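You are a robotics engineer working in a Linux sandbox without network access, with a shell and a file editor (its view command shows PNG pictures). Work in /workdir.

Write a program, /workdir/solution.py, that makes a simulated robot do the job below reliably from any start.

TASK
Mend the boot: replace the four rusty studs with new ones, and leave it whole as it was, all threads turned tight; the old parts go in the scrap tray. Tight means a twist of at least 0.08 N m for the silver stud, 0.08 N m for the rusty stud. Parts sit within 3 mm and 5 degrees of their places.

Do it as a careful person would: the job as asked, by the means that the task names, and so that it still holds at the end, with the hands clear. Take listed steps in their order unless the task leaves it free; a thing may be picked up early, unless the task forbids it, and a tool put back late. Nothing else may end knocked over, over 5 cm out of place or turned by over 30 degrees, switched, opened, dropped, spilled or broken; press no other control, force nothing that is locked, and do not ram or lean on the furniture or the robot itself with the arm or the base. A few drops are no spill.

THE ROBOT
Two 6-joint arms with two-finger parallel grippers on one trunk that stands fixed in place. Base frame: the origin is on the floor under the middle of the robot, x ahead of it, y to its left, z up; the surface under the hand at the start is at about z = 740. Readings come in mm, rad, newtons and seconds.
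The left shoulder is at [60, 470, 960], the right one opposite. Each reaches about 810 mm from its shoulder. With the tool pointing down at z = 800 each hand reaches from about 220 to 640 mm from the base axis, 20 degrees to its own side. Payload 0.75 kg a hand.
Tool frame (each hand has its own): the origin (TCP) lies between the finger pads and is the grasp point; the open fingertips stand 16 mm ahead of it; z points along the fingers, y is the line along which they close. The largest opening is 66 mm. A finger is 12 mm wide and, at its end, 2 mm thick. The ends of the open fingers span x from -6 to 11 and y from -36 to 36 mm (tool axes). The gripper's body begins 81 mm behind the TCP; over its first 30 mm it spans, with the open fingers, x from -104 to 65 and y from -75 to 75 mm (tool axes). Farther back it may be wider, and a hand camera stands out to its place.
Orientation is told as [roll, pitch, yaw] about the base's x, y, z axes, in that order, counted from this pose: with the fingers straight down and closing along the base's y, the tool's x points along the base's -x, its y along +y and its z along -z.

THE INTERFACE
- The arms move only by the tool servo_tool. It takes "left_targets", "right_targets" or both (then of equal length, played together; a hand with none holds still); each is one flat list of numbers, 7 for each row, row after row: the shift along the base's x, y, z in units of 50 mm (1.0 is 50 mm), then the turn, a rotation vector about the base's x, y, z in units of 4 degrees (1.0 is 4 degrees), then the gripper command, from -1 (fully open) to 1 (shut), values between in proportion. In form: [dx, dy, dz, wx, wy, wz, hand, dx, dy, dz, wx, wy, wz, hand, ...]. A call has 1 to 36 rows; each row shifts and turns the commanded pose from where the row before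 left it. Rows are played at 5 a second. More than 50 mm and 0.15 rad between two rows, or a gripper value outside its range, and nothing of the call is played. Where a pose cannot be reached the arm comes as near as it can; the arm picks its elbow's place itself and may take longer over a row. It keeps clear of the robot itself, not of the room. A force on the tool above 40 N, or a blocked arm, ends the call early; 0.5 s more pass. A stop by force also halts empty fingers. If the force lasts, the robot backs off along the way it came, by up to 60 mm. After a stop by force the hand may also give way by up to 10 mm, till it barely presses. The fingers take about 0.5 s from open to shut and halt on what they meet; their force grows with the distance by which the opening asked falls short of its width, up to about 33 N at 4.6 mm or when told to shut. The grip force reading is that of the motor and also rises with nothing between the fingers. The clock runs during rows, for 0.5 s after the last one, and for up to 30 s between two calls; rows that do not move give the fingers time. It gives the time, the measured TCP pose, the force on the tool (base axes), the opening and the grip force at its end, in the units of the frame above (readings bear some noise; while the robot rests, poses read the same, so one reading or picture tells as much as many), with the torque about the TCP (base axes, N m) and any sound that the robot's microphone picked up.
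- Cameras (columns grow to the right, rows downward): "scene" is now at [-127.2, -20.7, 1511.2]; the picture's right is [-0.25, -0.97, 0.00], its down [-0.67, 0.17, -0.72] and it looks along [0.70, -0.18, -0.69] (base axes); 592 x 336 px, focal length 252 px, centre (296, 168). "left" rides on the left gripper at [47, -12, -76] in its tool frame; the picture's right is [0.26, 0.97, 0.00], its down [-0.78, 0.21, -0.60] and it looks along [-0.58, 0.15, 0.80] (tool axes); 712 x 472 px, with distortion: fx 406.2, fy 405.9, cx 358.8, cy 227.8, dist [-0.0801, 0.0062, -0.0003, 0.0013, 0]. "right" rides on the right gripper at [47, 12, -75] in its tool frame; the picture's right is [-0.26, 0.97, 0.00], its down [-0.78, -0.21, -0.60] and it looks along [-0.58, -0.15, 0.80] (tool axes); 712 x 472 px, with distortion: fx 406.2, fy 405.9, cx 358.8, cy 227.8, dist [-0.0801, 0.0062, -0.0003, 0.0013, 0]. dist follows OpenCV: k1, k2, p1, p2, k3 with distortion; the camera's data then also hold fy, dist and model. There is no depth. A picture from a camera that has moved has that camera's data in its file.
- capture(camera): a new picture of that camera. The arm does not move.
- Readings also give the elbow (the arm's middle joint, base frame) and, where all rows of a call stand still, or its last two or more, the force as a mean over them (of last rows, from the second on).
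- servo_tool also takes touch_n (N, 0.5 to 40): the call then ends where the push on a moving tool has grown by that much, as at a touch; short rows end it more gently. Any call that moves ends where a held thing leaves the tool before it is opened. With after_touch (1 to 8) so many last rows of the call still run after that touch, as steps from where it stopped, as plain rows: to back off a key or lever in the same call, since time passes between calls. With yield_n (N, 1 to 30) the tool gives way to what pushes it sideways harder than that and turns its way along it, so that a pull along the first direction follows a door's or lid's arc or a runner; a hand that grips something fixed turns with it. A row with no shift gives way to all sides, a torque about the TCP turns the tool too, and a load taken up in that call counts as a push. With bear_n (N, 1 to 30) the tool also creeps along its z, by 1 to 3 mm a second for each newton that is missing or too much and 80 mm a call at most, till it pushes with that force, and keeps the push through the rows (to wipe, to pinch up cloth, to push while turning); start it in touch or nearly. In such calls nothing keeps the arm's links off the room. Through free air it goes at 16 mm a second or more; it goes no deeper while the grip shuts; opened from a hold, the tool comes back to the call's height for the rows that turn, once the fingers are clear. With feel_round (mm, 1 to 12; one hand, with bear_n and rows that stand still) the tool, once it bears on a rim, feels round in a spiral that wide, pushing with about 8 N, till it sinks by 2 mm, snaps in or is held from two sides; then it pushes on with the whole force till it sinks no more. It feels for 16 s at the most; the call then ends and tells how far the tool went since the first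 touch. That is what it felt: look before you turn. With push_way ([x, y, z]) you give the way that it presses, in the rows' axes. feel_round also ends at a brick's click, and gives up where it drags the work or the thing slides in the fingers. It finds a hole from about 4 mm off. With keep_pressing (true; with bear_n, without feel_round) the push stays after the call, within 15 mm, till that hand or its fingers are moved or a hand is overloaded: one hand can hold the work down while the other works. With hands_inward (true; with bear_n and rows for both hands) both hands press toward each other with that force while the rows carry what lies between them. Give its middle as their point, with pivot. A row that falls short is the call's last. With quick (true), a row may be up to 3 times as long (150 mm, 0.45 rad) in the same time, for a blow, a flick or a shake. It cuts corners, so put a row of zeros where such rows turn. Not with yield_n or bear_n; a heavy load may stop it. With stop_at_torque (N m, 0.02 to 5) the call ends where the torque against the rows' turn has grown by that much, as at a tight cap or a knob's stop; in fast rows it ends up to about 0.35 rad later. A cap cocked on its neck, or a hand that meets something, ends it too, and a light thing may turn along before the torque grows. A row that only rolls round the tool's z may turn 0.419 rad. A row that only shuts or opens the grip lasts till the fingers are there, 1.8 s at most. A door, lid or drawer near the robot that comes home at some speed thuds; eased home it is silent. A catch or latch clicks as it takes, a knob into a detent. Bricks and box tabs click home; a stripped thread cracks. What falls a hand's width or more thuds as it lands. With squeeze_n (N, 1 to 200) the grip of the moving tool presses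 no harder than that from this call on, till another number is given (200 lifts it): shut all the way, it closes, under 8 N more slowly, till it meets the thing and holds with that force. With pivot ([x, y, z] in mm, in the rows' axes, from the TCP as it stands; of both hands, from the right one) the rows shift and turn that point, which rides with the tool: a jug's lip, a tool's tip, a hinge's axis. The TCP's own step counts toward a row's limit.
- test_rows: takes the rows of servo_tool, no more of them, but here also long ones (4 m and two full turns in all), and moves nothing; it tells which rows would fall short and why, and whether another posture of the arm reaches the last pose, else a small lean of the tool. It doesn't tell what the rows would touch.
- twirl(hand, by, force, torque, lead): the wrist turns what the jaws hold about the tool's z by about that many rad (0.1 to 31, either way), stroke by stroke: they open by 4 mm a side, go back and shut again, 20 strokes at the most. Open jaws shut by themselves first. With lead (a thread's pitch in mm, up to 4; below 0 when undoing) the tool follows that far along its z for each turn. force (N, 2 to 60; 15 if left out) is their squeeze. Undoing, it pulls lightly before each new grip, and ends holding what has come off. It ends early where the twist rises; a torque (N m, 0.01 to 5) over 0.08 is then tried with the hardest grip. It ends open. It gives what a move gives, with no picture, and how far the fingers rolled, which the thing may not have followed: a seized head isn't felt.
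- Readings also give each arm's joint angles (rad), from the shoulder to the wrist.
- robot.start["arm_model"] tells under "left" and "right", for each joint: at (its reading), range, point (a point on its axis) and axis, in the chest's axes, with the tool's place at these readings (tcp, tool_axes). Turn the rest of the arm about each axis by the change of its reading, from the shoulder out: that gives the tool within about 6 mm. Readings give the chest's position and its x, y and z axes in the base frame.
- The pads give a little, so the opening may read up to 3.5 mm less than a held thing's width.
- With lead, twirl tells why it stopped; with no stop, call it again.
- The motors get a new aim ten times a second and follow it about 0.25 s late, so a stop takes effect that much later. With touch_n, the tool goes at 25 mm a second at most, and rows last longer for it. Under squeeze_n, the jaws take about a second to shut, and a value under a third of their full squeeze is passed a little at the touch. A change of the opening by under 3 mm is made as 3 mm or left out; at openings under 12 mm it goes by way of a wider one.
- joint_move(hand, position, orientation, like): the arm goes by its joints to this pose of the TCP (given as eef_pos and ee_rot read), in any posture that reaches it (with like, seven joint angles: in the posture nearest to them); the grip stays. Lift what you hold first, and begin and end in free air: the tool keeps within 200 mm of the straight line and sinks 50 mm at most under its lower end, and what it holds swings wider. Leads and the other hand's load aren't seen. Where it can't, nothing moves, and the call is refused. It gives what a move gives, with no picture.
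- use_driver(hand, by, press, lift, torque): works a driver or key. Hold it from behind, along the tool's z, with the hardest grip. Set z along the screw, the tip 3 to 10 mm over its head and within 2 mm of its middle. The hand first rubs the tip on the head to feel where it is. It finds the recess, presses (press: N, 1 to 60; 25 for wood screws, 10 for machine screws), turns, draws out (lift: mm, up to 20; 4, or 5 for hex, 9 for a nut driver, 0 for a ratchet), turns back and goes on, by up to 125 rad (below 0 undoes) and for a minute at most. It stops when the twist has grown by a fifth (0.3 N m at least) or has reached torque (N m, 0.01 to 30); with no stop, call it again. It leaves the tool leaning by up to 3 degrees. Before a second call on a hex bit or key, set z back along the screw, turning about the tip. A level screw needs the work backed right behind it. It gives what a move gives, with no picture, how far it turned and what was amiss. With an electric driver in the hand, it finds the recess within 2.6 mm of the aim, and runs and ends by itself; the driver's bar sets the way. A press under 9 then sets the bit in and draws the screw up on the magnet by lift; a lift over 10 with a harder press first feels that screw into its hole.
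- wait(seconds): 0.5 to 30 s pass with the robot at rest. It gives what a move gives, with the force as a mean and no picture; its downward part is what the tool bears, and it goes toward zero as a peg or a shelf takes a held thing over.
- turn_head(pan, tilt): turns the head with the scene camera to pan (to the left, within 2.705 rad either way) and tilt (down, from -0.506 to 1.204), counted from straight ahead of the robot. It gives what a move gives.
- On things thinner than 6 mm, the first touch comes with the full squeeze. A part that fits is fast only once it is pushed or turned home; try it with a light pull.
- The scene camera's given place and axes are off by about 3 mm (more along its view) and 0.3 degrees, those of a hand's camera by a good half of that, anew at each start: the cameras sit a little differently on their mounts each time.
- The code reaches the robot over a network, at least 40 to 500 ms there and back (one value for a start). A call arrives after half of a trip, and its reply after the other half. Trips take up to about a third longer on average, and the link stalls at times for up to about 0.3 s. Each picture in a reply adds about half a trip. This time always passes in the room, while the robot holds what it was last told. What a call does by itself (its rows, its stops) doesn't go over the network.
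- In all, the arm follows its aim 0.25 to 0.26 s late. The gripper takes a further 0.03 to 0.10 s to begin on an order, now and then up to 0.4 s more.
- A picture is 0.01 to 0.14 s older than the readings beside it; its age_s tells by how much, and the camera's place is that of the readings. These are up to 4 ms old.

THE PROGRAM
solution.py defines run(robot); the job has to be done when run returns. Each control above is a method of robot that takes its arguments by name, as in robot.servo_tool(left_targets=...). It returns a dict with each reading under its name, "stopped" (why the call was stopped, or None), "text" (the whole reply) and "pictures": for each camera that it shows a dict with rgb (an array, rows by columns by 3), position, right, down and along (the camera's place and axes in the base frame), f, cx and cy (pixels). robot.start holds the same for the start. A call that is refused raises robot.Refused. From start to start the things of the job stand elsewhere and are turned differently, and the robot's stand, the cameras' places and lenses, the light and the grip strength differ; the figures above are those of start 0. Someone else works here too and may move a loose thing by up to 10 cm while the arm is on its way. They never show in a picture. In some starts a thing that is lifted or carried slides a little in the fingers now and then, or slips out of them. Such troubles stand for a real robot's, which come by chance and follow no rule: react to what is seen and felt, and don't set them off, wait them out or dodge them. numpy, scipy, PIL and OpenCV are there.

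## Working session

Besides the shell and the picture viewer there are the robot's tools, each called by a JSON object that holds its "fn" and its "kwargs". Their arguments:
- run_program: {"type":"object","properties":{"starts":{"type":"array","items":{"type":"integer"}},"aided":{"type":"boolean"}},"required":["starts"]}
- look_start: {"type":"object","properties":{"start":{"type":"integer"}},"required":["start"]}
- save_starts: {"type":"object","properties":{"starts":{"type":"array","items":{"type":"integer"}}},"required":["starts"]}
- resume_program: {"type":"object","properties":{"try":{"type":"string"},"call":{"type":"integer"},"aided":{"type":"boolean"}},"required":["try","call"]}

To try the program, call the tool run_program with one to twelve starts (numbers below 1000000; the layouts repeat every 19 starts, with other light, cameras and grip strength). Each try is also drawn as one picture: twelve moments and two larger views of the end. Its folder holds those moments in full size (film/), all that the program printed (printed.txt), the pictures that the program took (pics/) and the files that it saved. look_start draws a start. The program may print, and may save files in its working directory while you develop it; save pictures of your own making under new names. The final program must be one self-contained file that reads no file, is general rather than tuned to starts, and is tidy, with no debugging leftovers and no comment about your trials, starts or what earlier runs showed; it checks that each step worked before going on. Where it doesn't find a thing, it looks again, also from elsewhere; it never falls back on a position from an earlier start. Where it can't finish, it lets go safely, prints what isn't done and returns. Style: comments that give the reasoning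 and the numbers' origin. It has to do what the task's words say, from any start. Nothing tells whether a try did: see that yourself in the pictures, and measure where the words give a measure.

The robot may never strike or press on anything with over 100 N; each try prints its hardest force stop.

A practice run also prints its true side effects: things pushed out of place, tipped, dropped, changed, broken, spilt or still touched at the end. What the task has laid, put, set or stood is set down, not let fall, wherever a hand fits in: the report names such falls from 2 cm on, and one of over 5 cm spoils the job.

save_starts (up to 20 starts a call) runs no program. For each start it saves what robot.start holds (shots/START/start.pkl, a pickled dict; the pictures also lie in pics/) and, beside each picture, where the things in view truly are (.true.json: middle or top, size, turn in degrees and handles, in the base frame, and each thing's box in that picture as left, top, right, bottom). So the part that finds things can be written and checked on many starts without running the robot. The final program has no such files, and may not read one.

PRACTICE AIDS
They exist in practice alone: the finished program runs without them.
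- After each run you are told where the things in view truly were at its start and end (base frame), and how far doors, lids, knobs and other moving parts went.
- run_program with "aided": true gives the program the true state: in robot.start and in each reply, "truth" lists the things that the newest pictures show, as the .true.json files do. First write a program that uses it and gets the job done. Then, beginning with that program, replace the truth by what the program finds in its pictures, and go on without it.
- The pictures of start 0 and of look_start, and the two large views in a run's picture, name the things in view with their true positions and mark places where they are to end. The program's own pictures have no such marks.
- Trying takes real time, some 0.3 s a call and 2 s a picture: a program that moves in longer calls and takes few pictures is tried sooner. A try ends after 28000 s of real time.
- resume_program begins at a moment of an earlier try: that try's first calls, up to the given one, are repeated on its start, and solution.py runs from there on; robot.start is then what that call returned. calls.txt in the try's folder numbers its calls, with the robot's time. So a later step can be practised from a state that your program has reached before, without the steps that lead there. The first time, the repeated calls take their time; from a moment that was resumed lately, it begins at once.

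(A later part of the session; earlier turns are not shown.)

View /workdir/v/scene0.png

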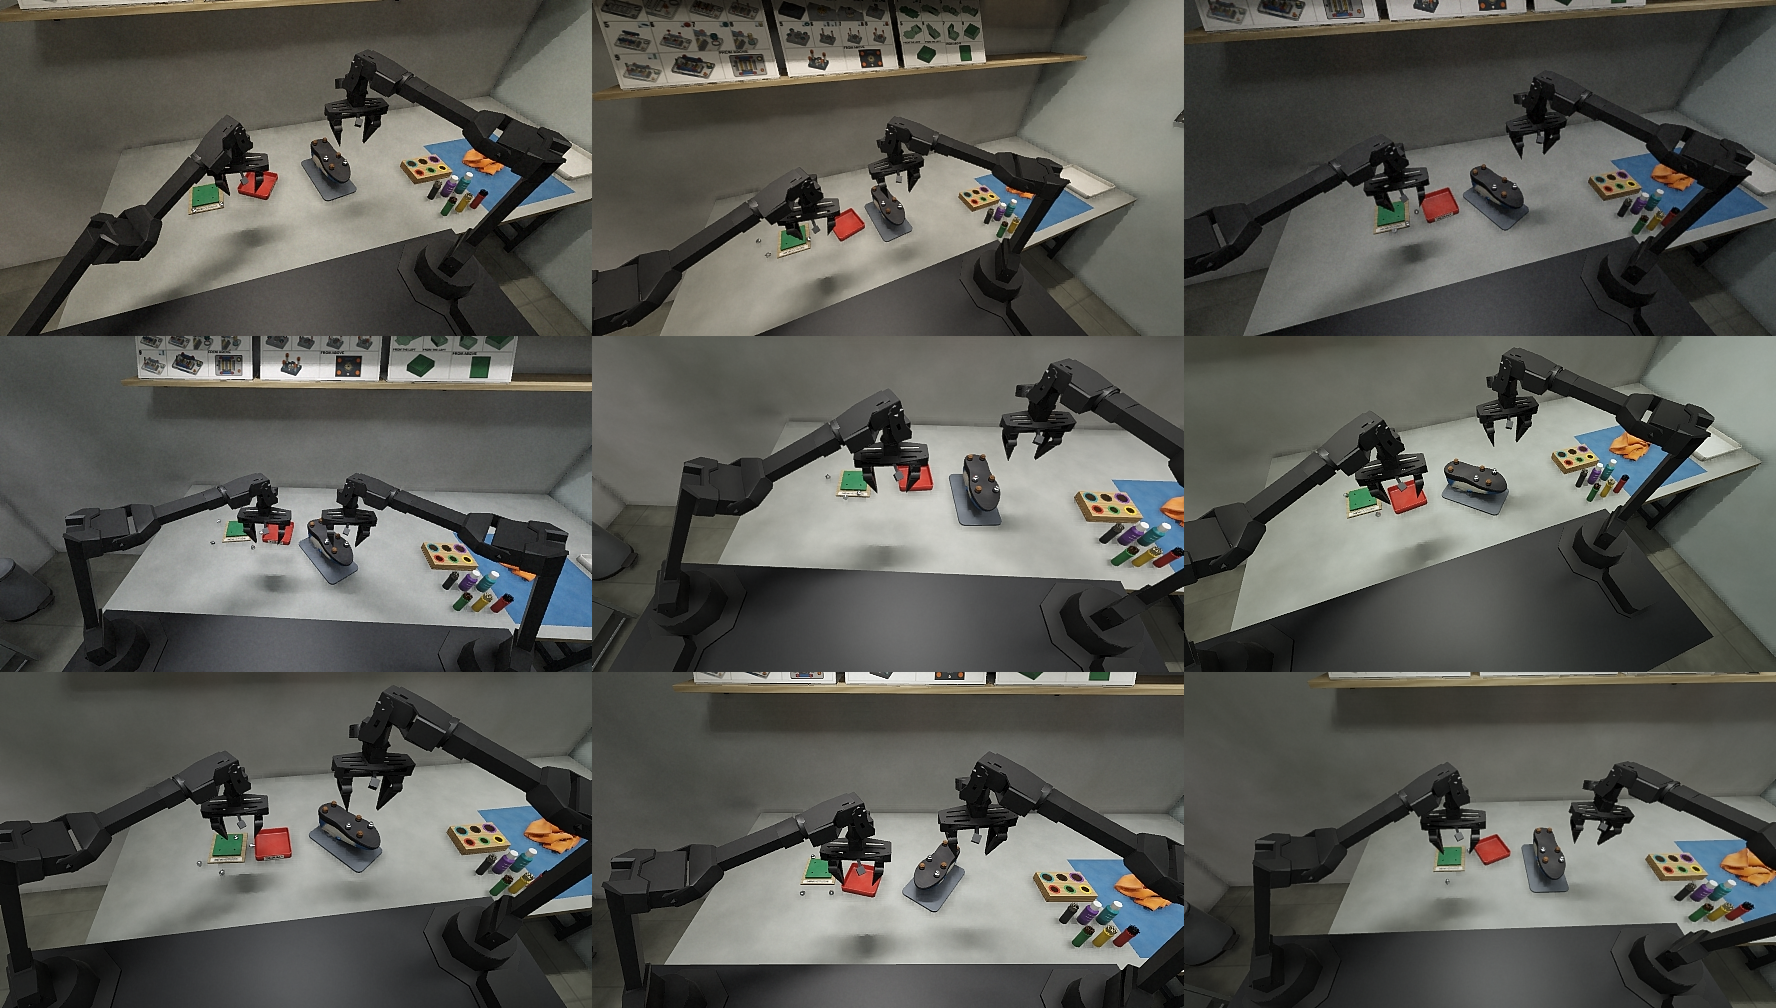

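View /workdir/v/left0.png

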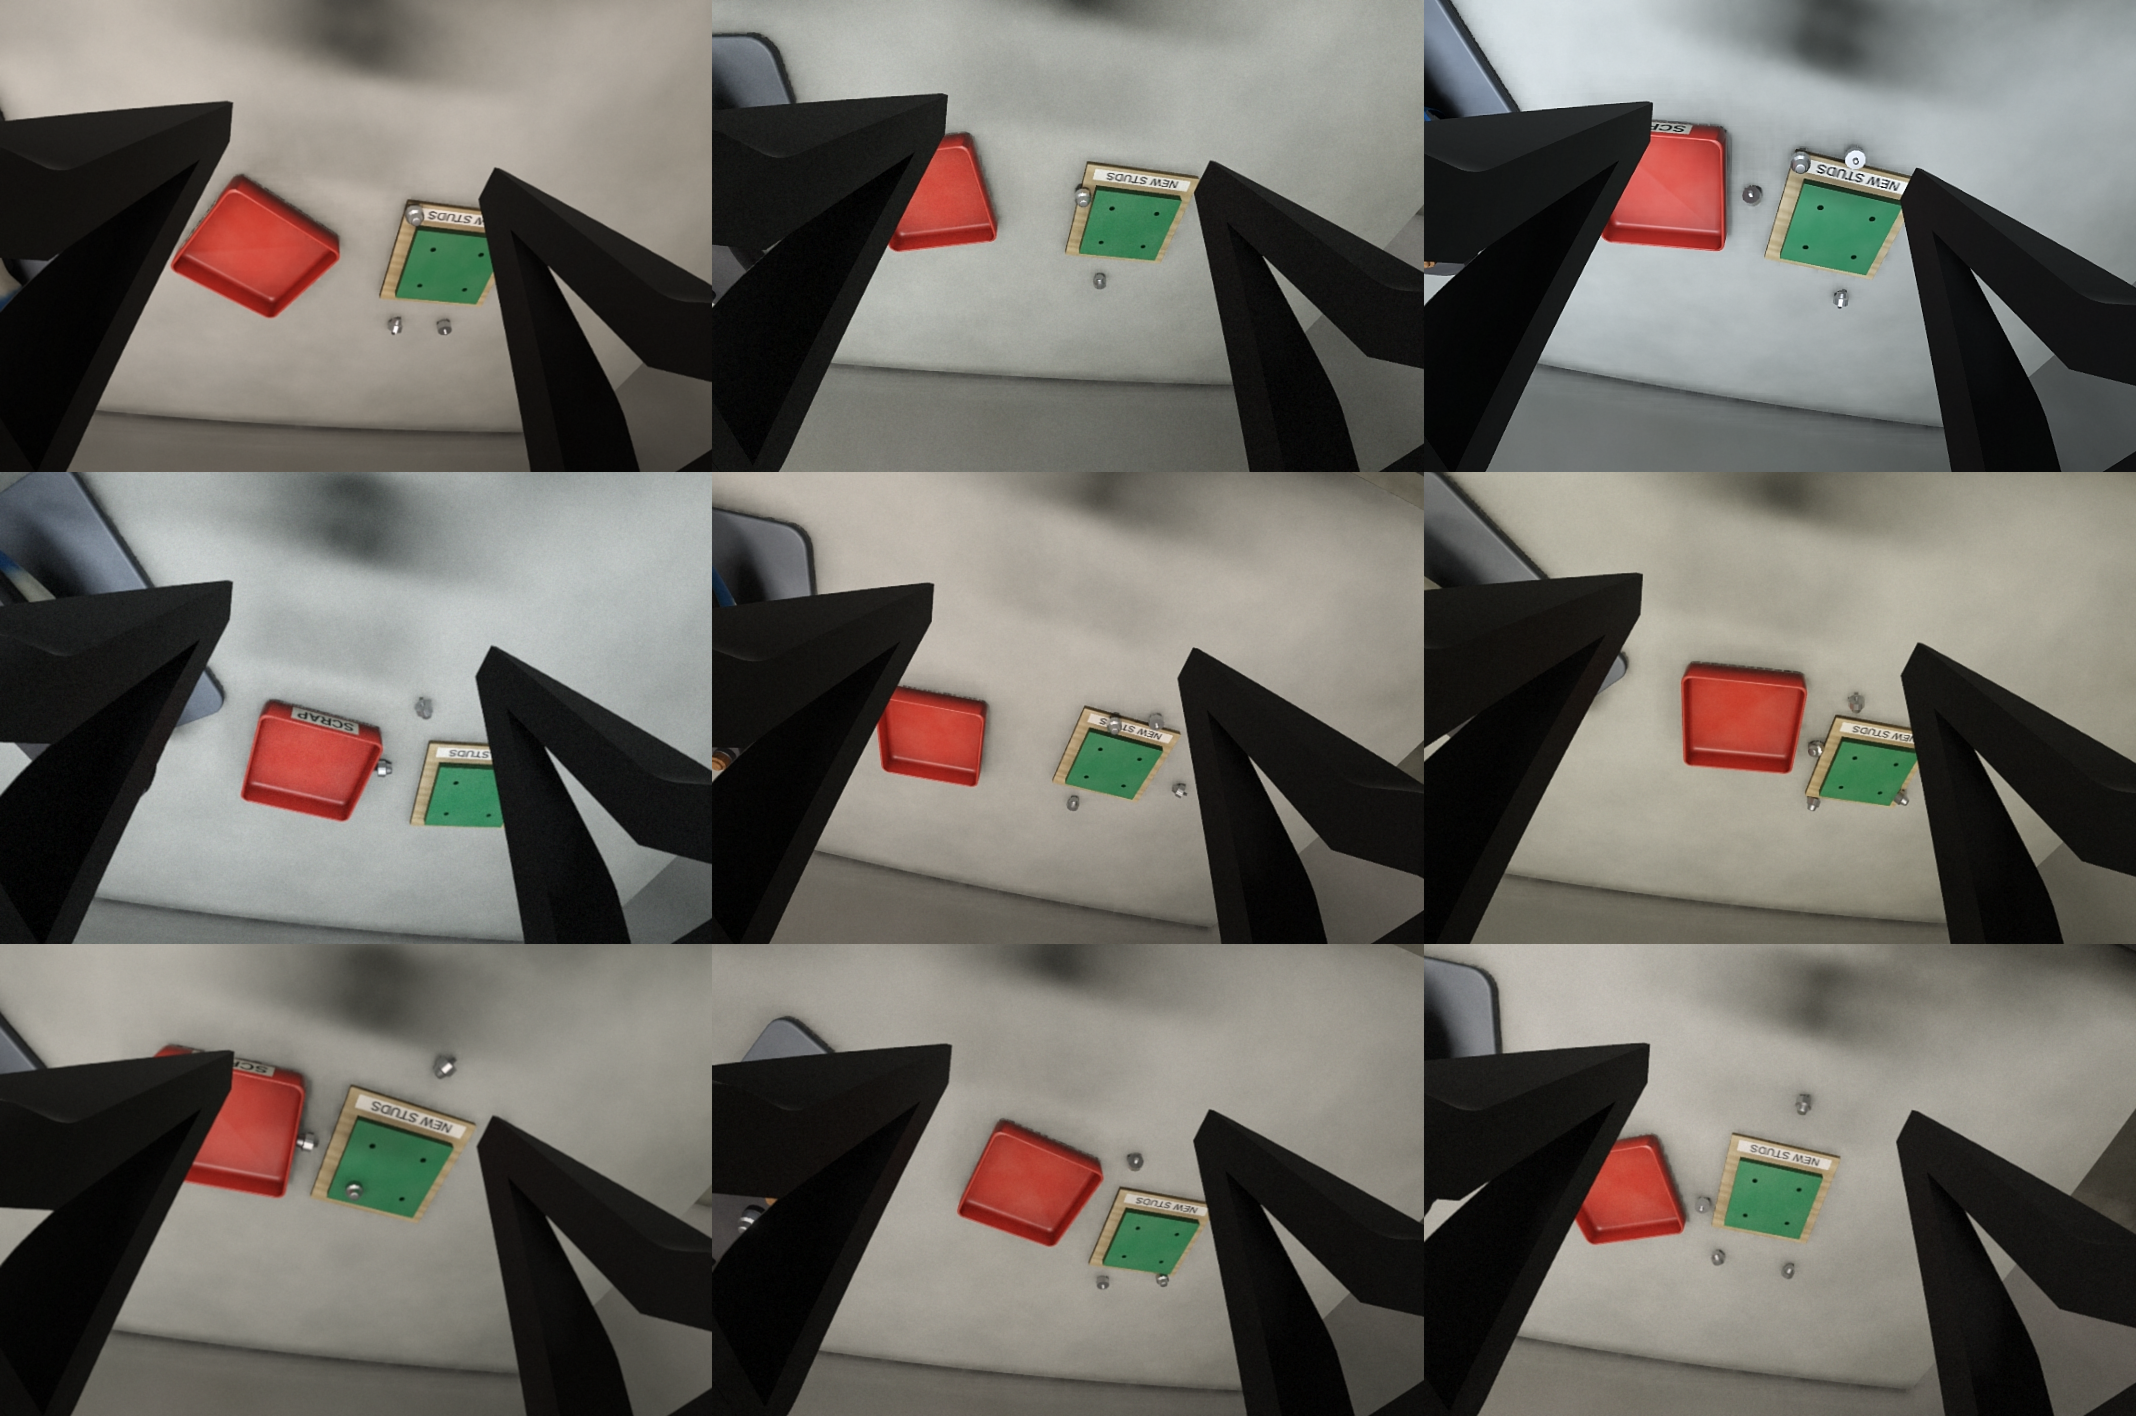

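View /workdir/v/right0.png

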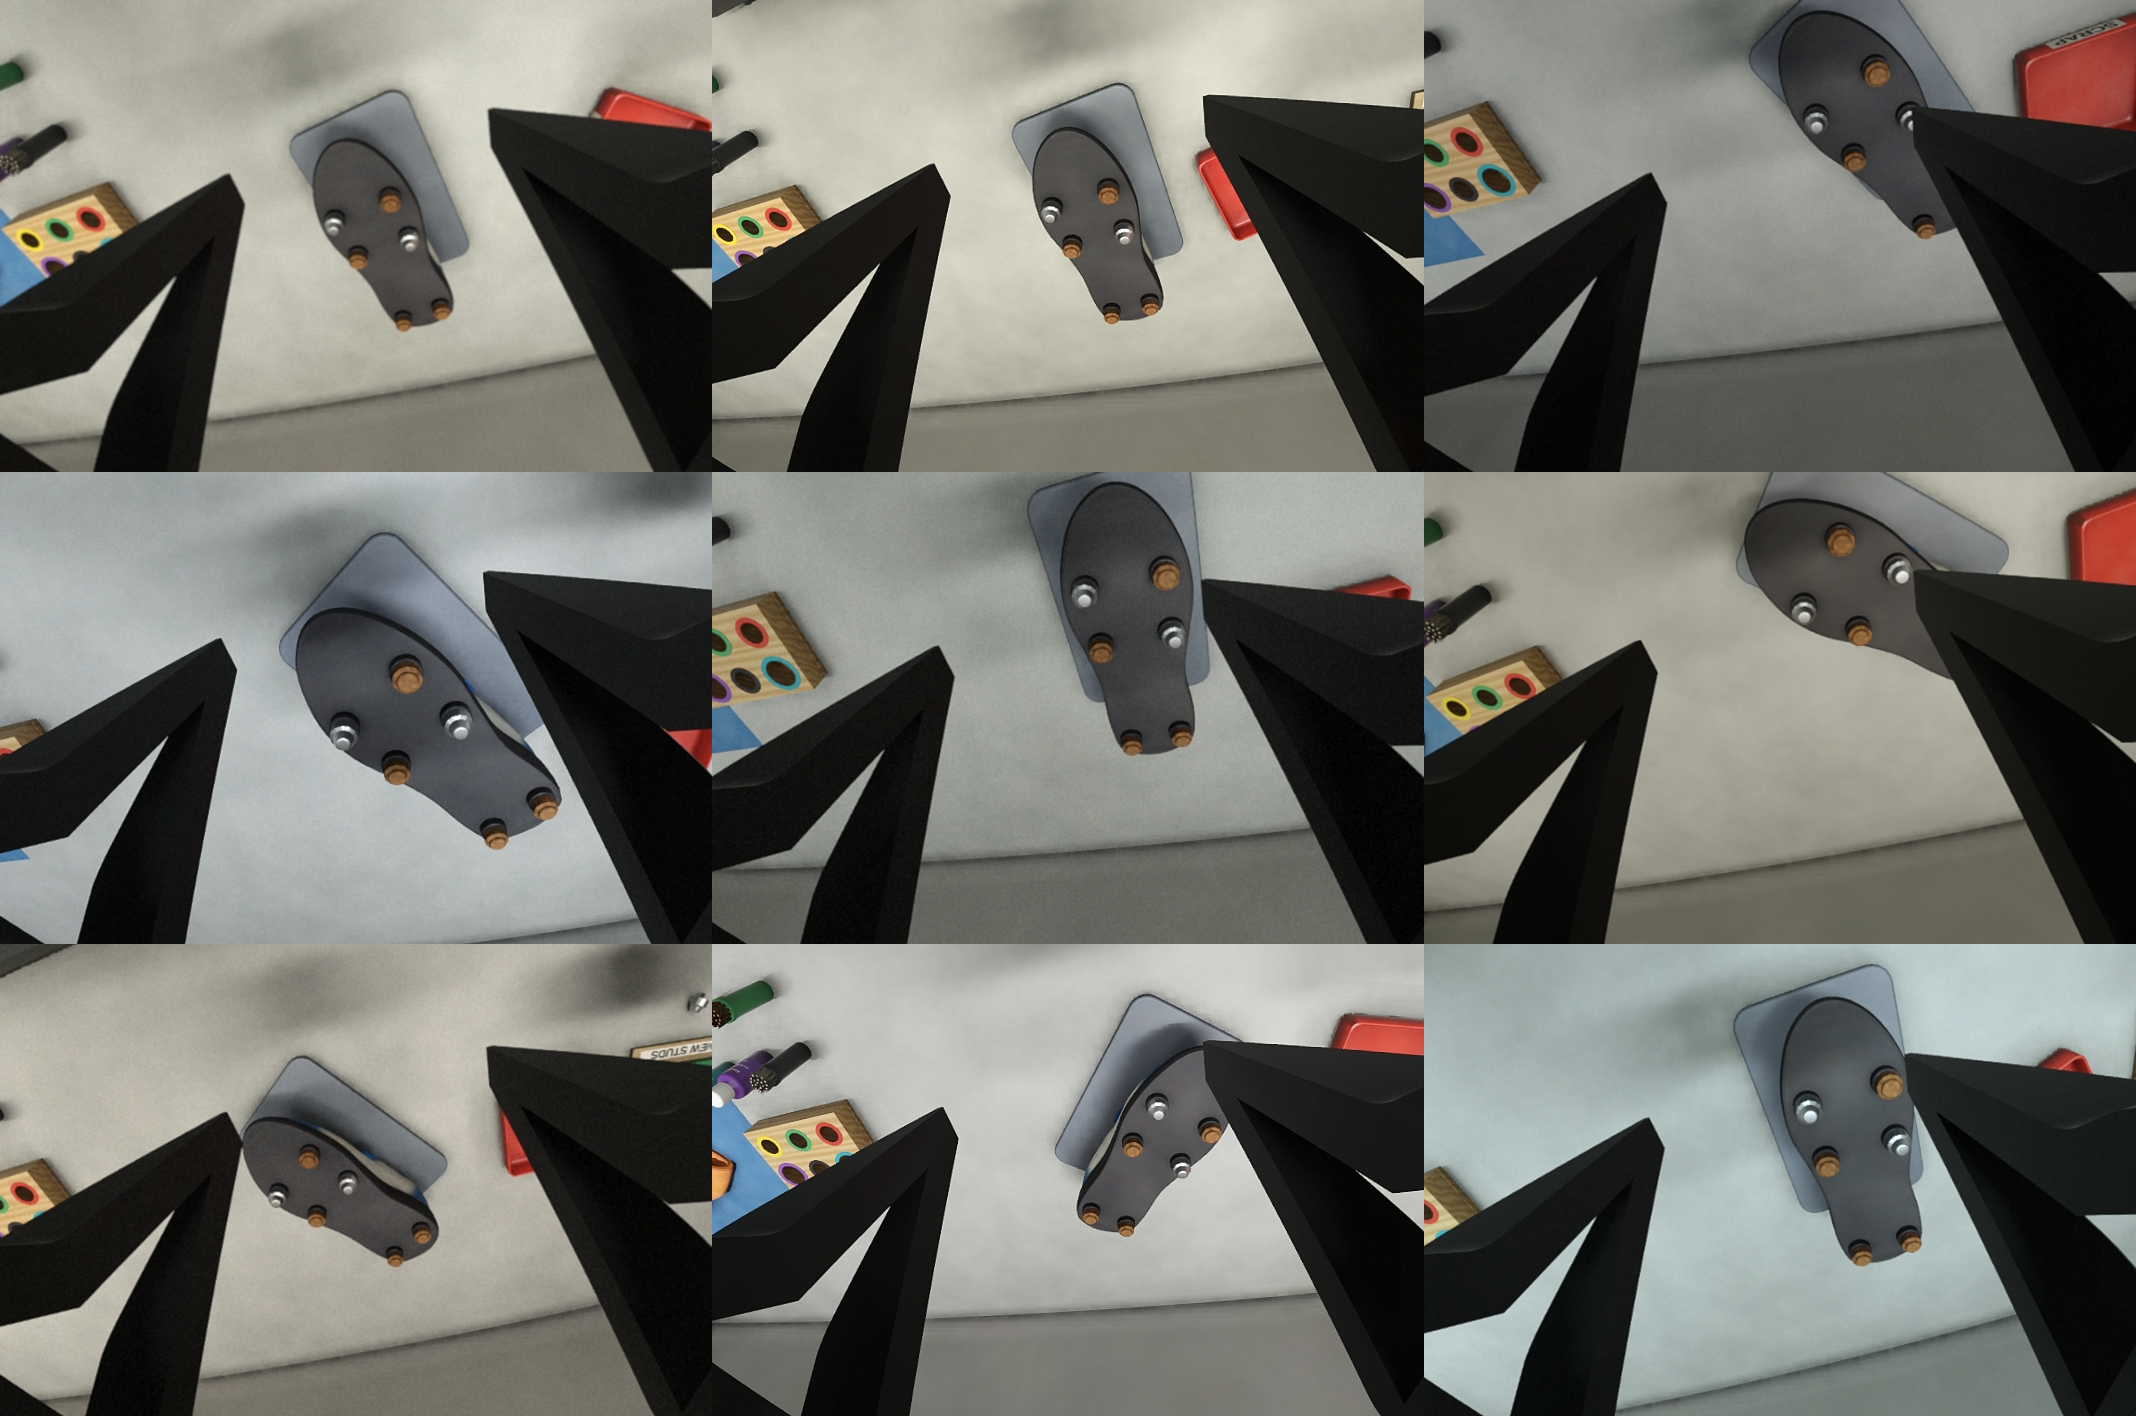

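```bash
cd /workdir; cat > tr.py <<'E'
import json,sys,pickle
def truth(s,root='shots'):
    th={}
    for c in ('scene','left','right'):
        for t in json.load(open(f'{root}/{s}/pics/000_{c}.true.json'))['things']:
            th[(t['name'],tuple(t.get('centre',t.get('top'))))]=t
    return list(th.values())
if __name__=='__main__':
  for s in map(int,sys.argv[1:]):
    d=pickle.load(open(f'shots/{s}/start.pkl','rb'))
    print('==',s,d['left_eef_pos'],d['right_eef_pos'],d['head pan, tilt'])
    T=truth(s)
    print('  ','; '.join(f"{t['name'][:6]} {[int(v) for v in t['centre']]} y{t['yaw']:.0f}"+(f" {t['size']}" if t['name'][0] in 'gf' and s<3 else '') for t in T if 'stud' != t['name'][-4:] and 'centre' in t))
    print('   loose','; '.join(f"{[int(v) for v in t['centre']]} t{t['tilt']}" for t in T if 'stud' == t['name'][-4:] and t['centre'][2]<800))
    print('   boot','; '.join(f"{t['name'][0]}{[int(v) for v in t['centre']]}" for t in T if 'stud' == t['name'][-4:] and t['centre'][2]>800))
E
python3 tr.py $(seq 0 18)
```

```text
== 0 [352.2, 4.3, 1005.8] [356.6, -297.7, 1111.4] [-0.255, 0.759]
   footba [573, -343, 803] y-172 [257.0, 150.0, 127.0]; scrap  [595, -50, 755] y-31; green  [585, 160, 749] y-90 [130.0, 140.0, 18.0]
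   loose [702, 125, 750] t121; [522, 102, 758] t0; [696, 189, 750] t180
   boot s[551, -318, 871]; s[511, -381, 871]; r[658, -308, 871]; r[664, -353, 871]; r[559, -373, 871]; r[503, -323, 871]
== 1 [285.4, 38.6, 1044.8] [284.2, -210.4, 1118.3] [-0.368, 0.628]
   footba [505, -266, 803] y-174 [257.0, 150.0, 127.0]; scrap  [527, -72, 755] y17; green  [535, 160, 749] y-90 [130.0, 140.0, 18.0]
   loose [502, 97, 758] t0; [651, 152, 749] t90
   boot s[484, -240, 871]; s[443, -302, 871]; r[591, -233, 871]; r[597, -279, 871]; r[491, -296, 871]; r[436, -245, 871]
== 2 [344.6, 73.0, 1007.0] [356.8, -301.5, 1099.5] [-0.26, 0.726]
   footba [493, -245, 803] y-151 [257.0, 150.0, 127.0]; scrap  [532, -24, 755] y-81; green  [535, 160, 749] y-90 [130.0, 140.0, 18.0]
   loose [469, 101, 758] t0; [456, 149, 751] t172; [647, 200, 750] t121; [523, 66, 750] t121
   boot s[463, -230, 871]; s[448, -303, 871]; r[560, -182, 871]; r[582, -223, 871]; r[490, -279, 871]; r[420, -252, 871]
== 3 [335.1, 109.7, 1006.2] [332.6, -116.1, 1007.3] [0.045, 0.681]
   footba [484, -104, 803] y-146; scrap  [605, 117, 755] y-97; green  [616, 315, 749] y-83
   loose [601, 198, 749] t90; [509, 220, 749] t90
   boot s[454, -91, 871]; s[445, -165, 871]; r[546, -36, 871]; r[571, -74, 871]; r[485, -138, 871]; r[413, -117, 871]
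== 4 [287.5, 16.1, 1061.2] [392.5, -314.6, 1073.0] [0.04, 0.885]
   footba [525, -294, 803] y-177
   loose [610, 272, 750] t121; [505, 185, 750] t180; [520, 135, 758] t0; [688, 137, 749] t90
   boot s[506, -268, 871]; s[461, -327, 871]; r[613, -266, 871]; r[616, -312, 871]; r[509, -323, 871]; r[457, -269, 871]
== 5 [287.0, 26.6, 1039.5] [352.5, -280.7, 1086.0] [-0.344, 0.911]
   footba [466, -225, 803] y-133; scrap  [538, 40, 755] y-174
   loose [488, 160, 749] t90; [621, 268, 757] t42; [567, 136, 749] t39; [664, 160, 749] t39
   boot s[433, -219, 871]; s[441, -294, 871]; r[474, -258, 871]; r[399, -254, 871]
== 6 [344.9, 71.4, 1006.8] [286.4, -207.6, 1128.7] [-0.126, 0.852]
   footba [494, -272, 803] y-143; scrap  [517, -6, 755] y-90; green  [528, 157, 749] y-95
   loose [521, 72, 749] t90; [413, 175, 749] t90; [558, 127, 762] t0
   boot s[463, -260, 871]; s[458, -335, 871]; r[552, -201, 871]; r[579, -237, 871]; r[496, -305, 871]; r[423, -289, 871]
== 7 [281.4, 61.4, 1049.0] [297.3, -191.0, 1122.7] [-0.003, 0.714]
   footba [527, -189, 803] y142; scrap  [531, 87, 755] y76
   loose [650, 302, 758] t0; [473, 199, 750] t121; [685, 225, 750] t180
   boot s[530, -156, 871]; s[457, -171, 871]; r[612, -225, 871]; r[584, -261, 871]; r[496, -200, 871]; r[492, -125, 871]
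== 8 [285.5, 39.9, 1069.2] [330.8, -320.3, 1052.4] [-0.028, 0.787]
   footba [474, -282, 803] y180; green  [535, 110, 749] y-90; scrap  [571, -71, 755] y114
   loose [659, 64, 749] t90; [662, 165, 749] t90; [571, 29, 750] t180; [409, 112, 749] t39
   boot s[457, -254, 871]; s[408, -310, 871]; r[564, -259, 871]; r[563, -305, 871]; r[456, -310, 871]; r[408, -252, 871]
== 9 [287.8, 12.1, 1069.6] [363.2, -297.6, 1087.3] [-0.159, 0.97]
   footba [560, -325, 803] y-109; scrap  [543, -59, 755] y149; green  [535, 160, 749] y-90
   loose [530, 220, 757] t39; [647, 208, 750] t121; [480, 135, 758] t0
   boot s[528, -332, 871]; s[565, -397, 871]; r[568, -233, 871]; r[612, -248, 871]; r[581, -351, 871]; r[511, -378, 871]
== 10 [387.1, 624.8, 995.6] [286.3, -207.1, 1109.7] [-0.351, 0.929]
   footba [355, -230, 803] y173
   loose 
   boot s[341, -200, 871]; s[286, -251, 871]; r[447, -218, 871]; r[441, -263, 871]; r[334, -256, 871]; r[293, -194, 871]
== 11 [286.5, -25.4, 1005.6] [312.3, -363.6, 1049.7] [-0.335, 0.97]
   footba [533, -334, 803] y-170; green  [535, 110, 749] y-90; scrap  [564, -134, 755] y-60
   loose [511, -11, 749] t39; [569, 48, 758] t0; [636, 167, 750] t180
   boot s[511, -310, 871]; s[473, -374, 871]; r[617, -297, 871]; r[625, -342, 871]; r[520, -365, 871]; r[463, -317, 871]
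== 12 [396.3, 603.3, 995.9] [305.2, -285.1, 1110.7] [-0.023, 0.778]
   footba [486, -314, 803] y-171
   loose 
   boot s[464, -289, 871]; s[425, -352, 871]; r[571, -278, 871]; r[577, -323, 871]; r[472, -344, 871]; r[416, -295, 871]
== 13 [283.4, 52.4, 1070.8] [293.3, -197.7, 1133.9] [-0.251, 0.841]
   footba [454, -190, 803] y-164; green  [532, 217, 749] y-85
   loose [465, 233, 758] t0; [648, 249, 749] t90; [566, 193, 762] t0
   boot s[429, -168, 871]; s[398, -236, 871]; r[533, -143, 871]; r[546, -187, 871]; r[444, -222, 871]; r[382, -181, 871]
== 14 [341.5, 87.3, 1006.9] [276.7, -220.2, 1136.6] [0.131, 0.651]
   footba [562, -241, 803] y123; scrap  [518, -6, 755] y-89; green  [537, 209, 749] y-96
   loose [658, 231, 750] t121; [496, 100, 749] t90; [479, 255, 758] t0; [624, 200, 750] t180
   boot s[575, -211, 871]; s[501, -202, 871]; r[630, -303, 871]; r[592, -328, 871]; r[528, -242, 871]; r[549, -170, 871]
== 15 [342.2, 82.5, 1006.6] [262.8, -772.3, 1070.5] [-0.147, 0.976]
   footba [588, -245, 803] y168; scrap  [470, 15, 755] y-62; green  [539, 211, 749] y-81
   loose [442, 226, 749] t90; [632, 264, 750] t121; [507, 103, 750] t180; [544, 275, 758] t0
   boot 
== 16 [286.0, 34.2, 1037.7] [262.5, -771.1, 1025.7] [0.065, 0.93]
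   footba [600, -252, 803] y-152; scrap  [571, 16, 755] y-94; green  [527, 212, 749] y-91
   loose [455, 105, 750] t121; [515, 103, 750] t121
   boot s[571, -235, 871]
== 17 [347.6, 55.1, 1006.3] [325.3, -261.8, 1108.6] [0.07, 0.714]
   footba [580, -276, 803] y-161; green  [541, 149, 749] y-89; scrap  [595, -38, 755] y-26
   loose [586, 214, 758] t0; [542, 224, 750] t0; [583, 87, 758] t0; [485, 174, 758] t0
   boot s[554, -255, 871]; s[526, -324, 871]; r[657, -225, 871]; r[672, -269, 871]; r[572, -308, 871]; r[508, -269, 871]
== 18 [287.4, 23.8, 1050.8] [316.0, -274.3, 1125.8] [0.065, 0.794]
   footba [593, -303, 803] y136; scrap  [512, -52, 755] y-58; green  [535, 160, 749] y-90
   loose [615, 142, 749] t39; [413, 198, 749] t90; [510, 271, 750] t121; [642, 246, 750] t121
   boot s[600, -271, 871]; s[525, -278, 871]; r[673, -349, 871]; r[642, -382, 871]; r[561, -311, 871]; r[565, -236, 871]
```

View /workdir/v/scene1.png

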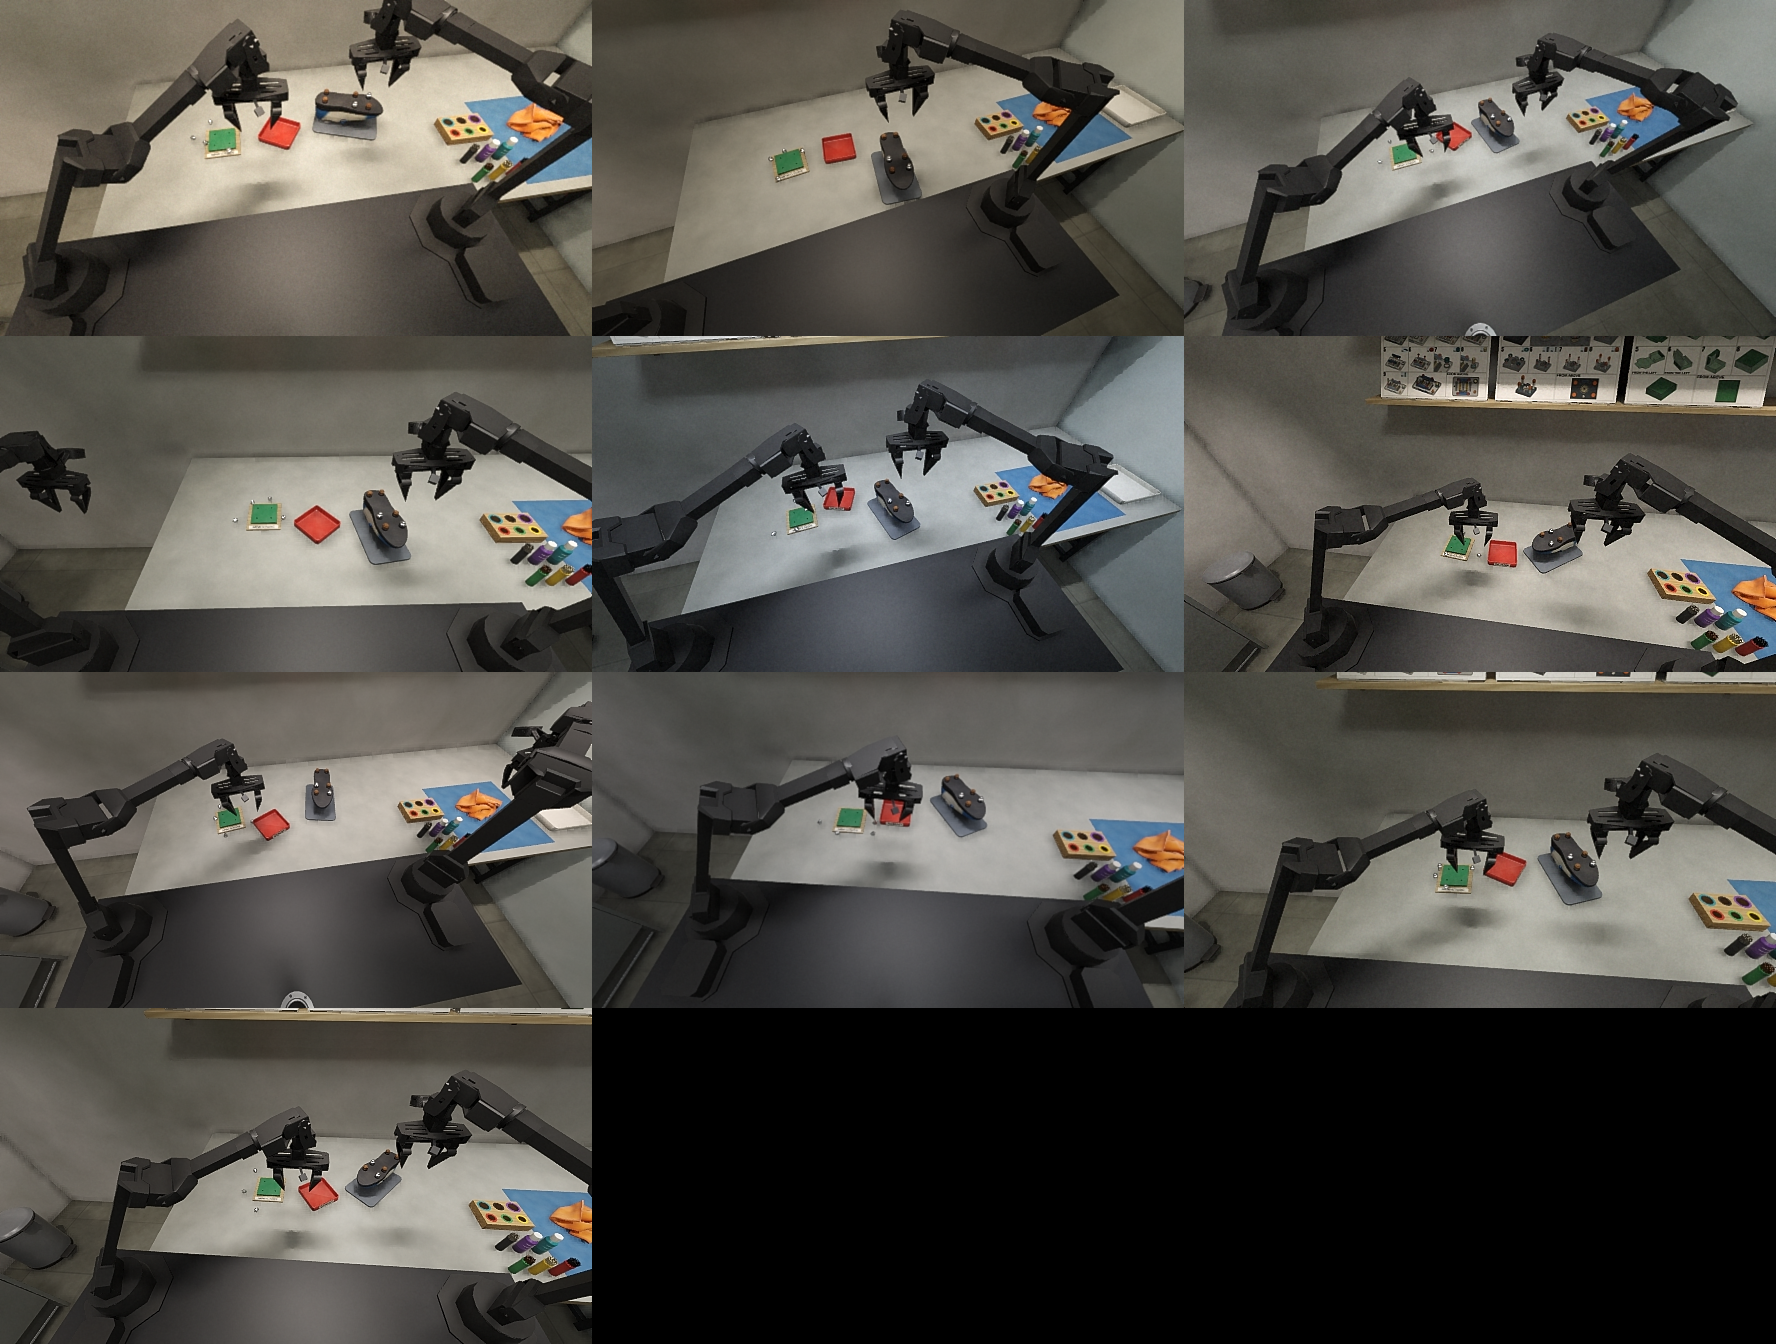

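View /workdir/v/left1.png

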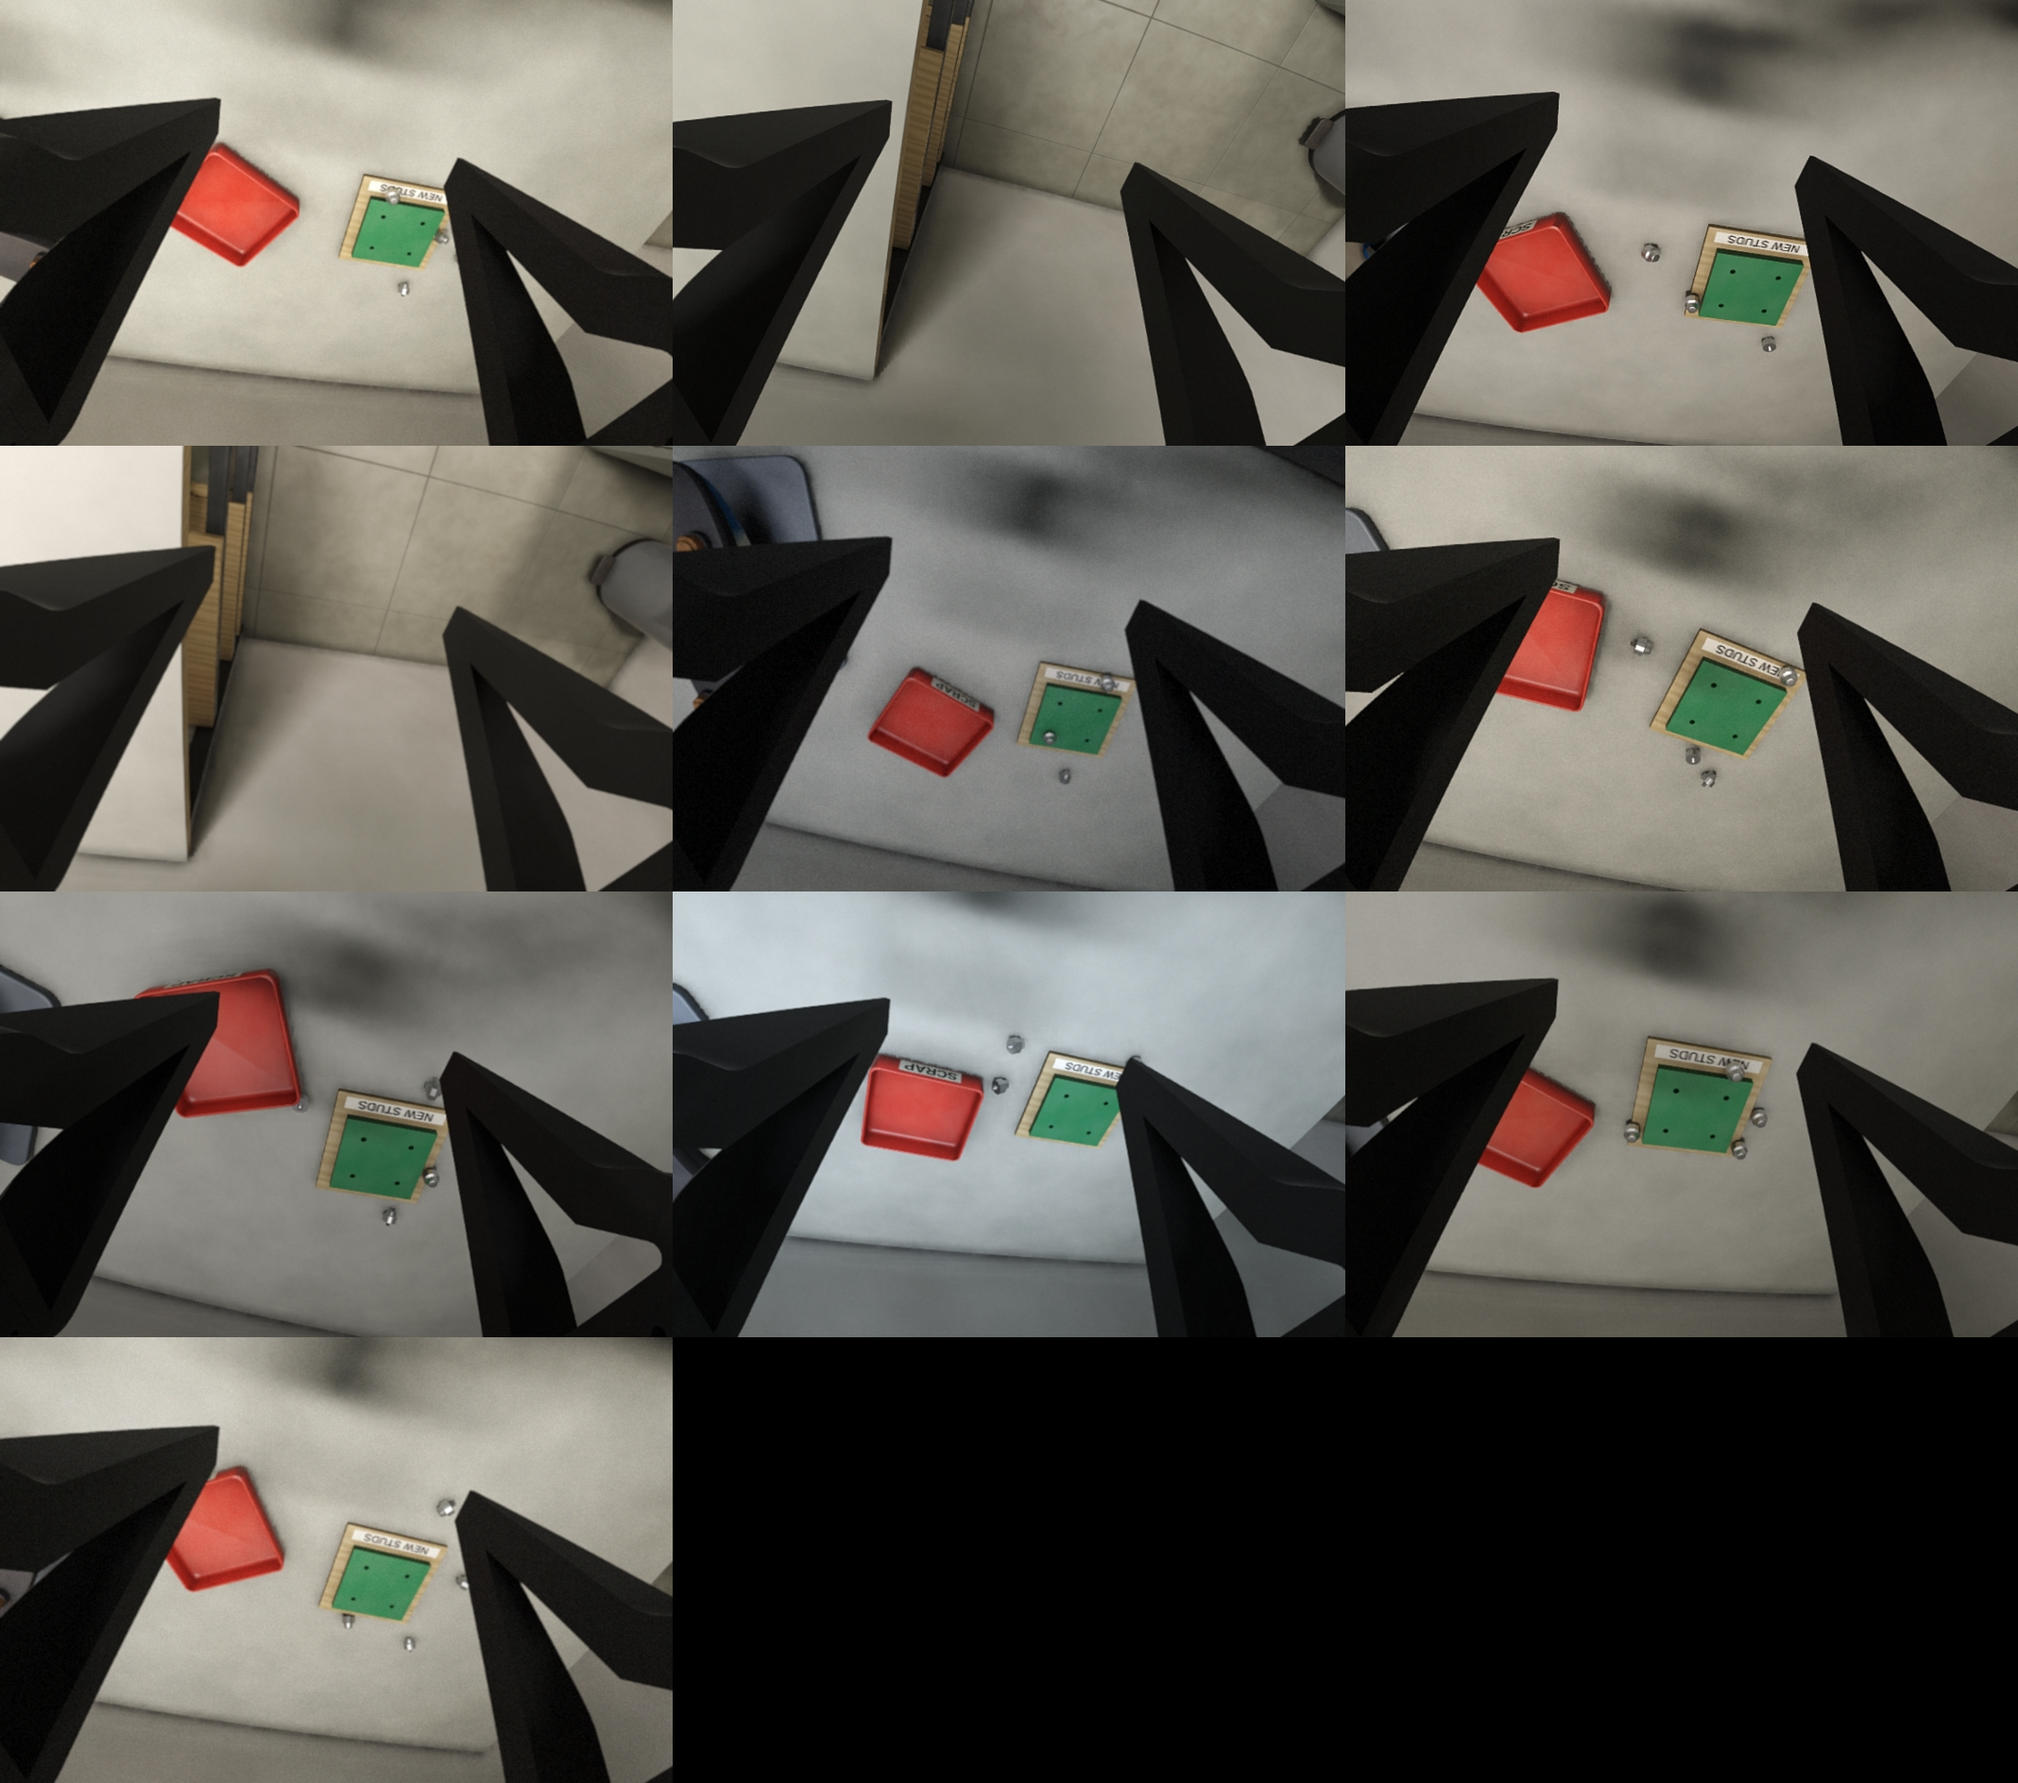

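```bash
cd /workdir; cat > solution.py <<'E'
import numpy as np, time, pickle
from scipy.spatial.transform import Rotation as Ro
R0=np.diag([-1.,1,-1])
def rot(r,h): return Ro.from_euler('xyz',r[h+'_ee_rot']).as_matrix()@R0
def run(robot):
    r=robot.start
    def show(r,h):
        print(r['time_s'],r[h+'_eef_pos'],r[h+'_ee_rot'],r[h+'_wrist_force'],r[h+'_wrist_torque'],r[h+'_finger_gap'],r[h+'_joint angles'],r['stopped'],list(r.get('pictures',{})))
    def mv(h,d,w=(0,0,0),g=-1,n=None,hold=0,**kw):
        d=np.array(d,float);w=np.array(w,float)
        n=n or int(max(1,np.ceil(np.linalg.norm(d)/25),np.ceil(np.linalg.norm(w)/6)))
        rows=(list(d/50/n)+list(w/4/n)+[g])*n+[0,0,0,0,0,0,g]*hold
        t=time.time()
        r=robot.servo_tool(**{h+'_targets':[float(v) for v in rows]},**kw)
        print('mv',d,w,round(time.time()-t,2),end=' ');show(r,h)
        return r
    r=mv('left',[0,0,0]); print(r['text']); print(r.keys())
    r=mv('left',[0,0,0])
    r=mv('left',[10,0,0])
    r=mv('left',[10,0,0])
    r=mv('left',[2,0,0])
    r=mv('left',[2,0,0])
    r=mv('left',[-2,0,0])
    r=mv('left',[-2,0,0])
    r=mv('left',[0,0,0],hold=5)
    r=mv('left',np.array([515,70,830])-r['left_eef_pos'])
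    r=robot.capture(camera='left');print(r['text'])
    r=mv('left',[0,0,-40])
    r=robot.capture(camera='left')
    r=mv('left',[0,0,30],[0,-25,0])
    r=robot.capture(camera='left')
    r=mv('left',[0,0,100],[0,25,0])
    r=mv('right',np.array([490,-280,940])-r['right_eef_pos'])
    r=robot.capture(camera='right')
    r=mv('right',[0,0,-25])
    r=robot.capture(camera='right')
    r=robot.test_rows(right_targets=[4,0,0,0,0,0,-1]);print(r['text'])
    r=robot.twirl(hand='left',by=3,force=10);print(r['text'])
E
```

```text
(no output)
```

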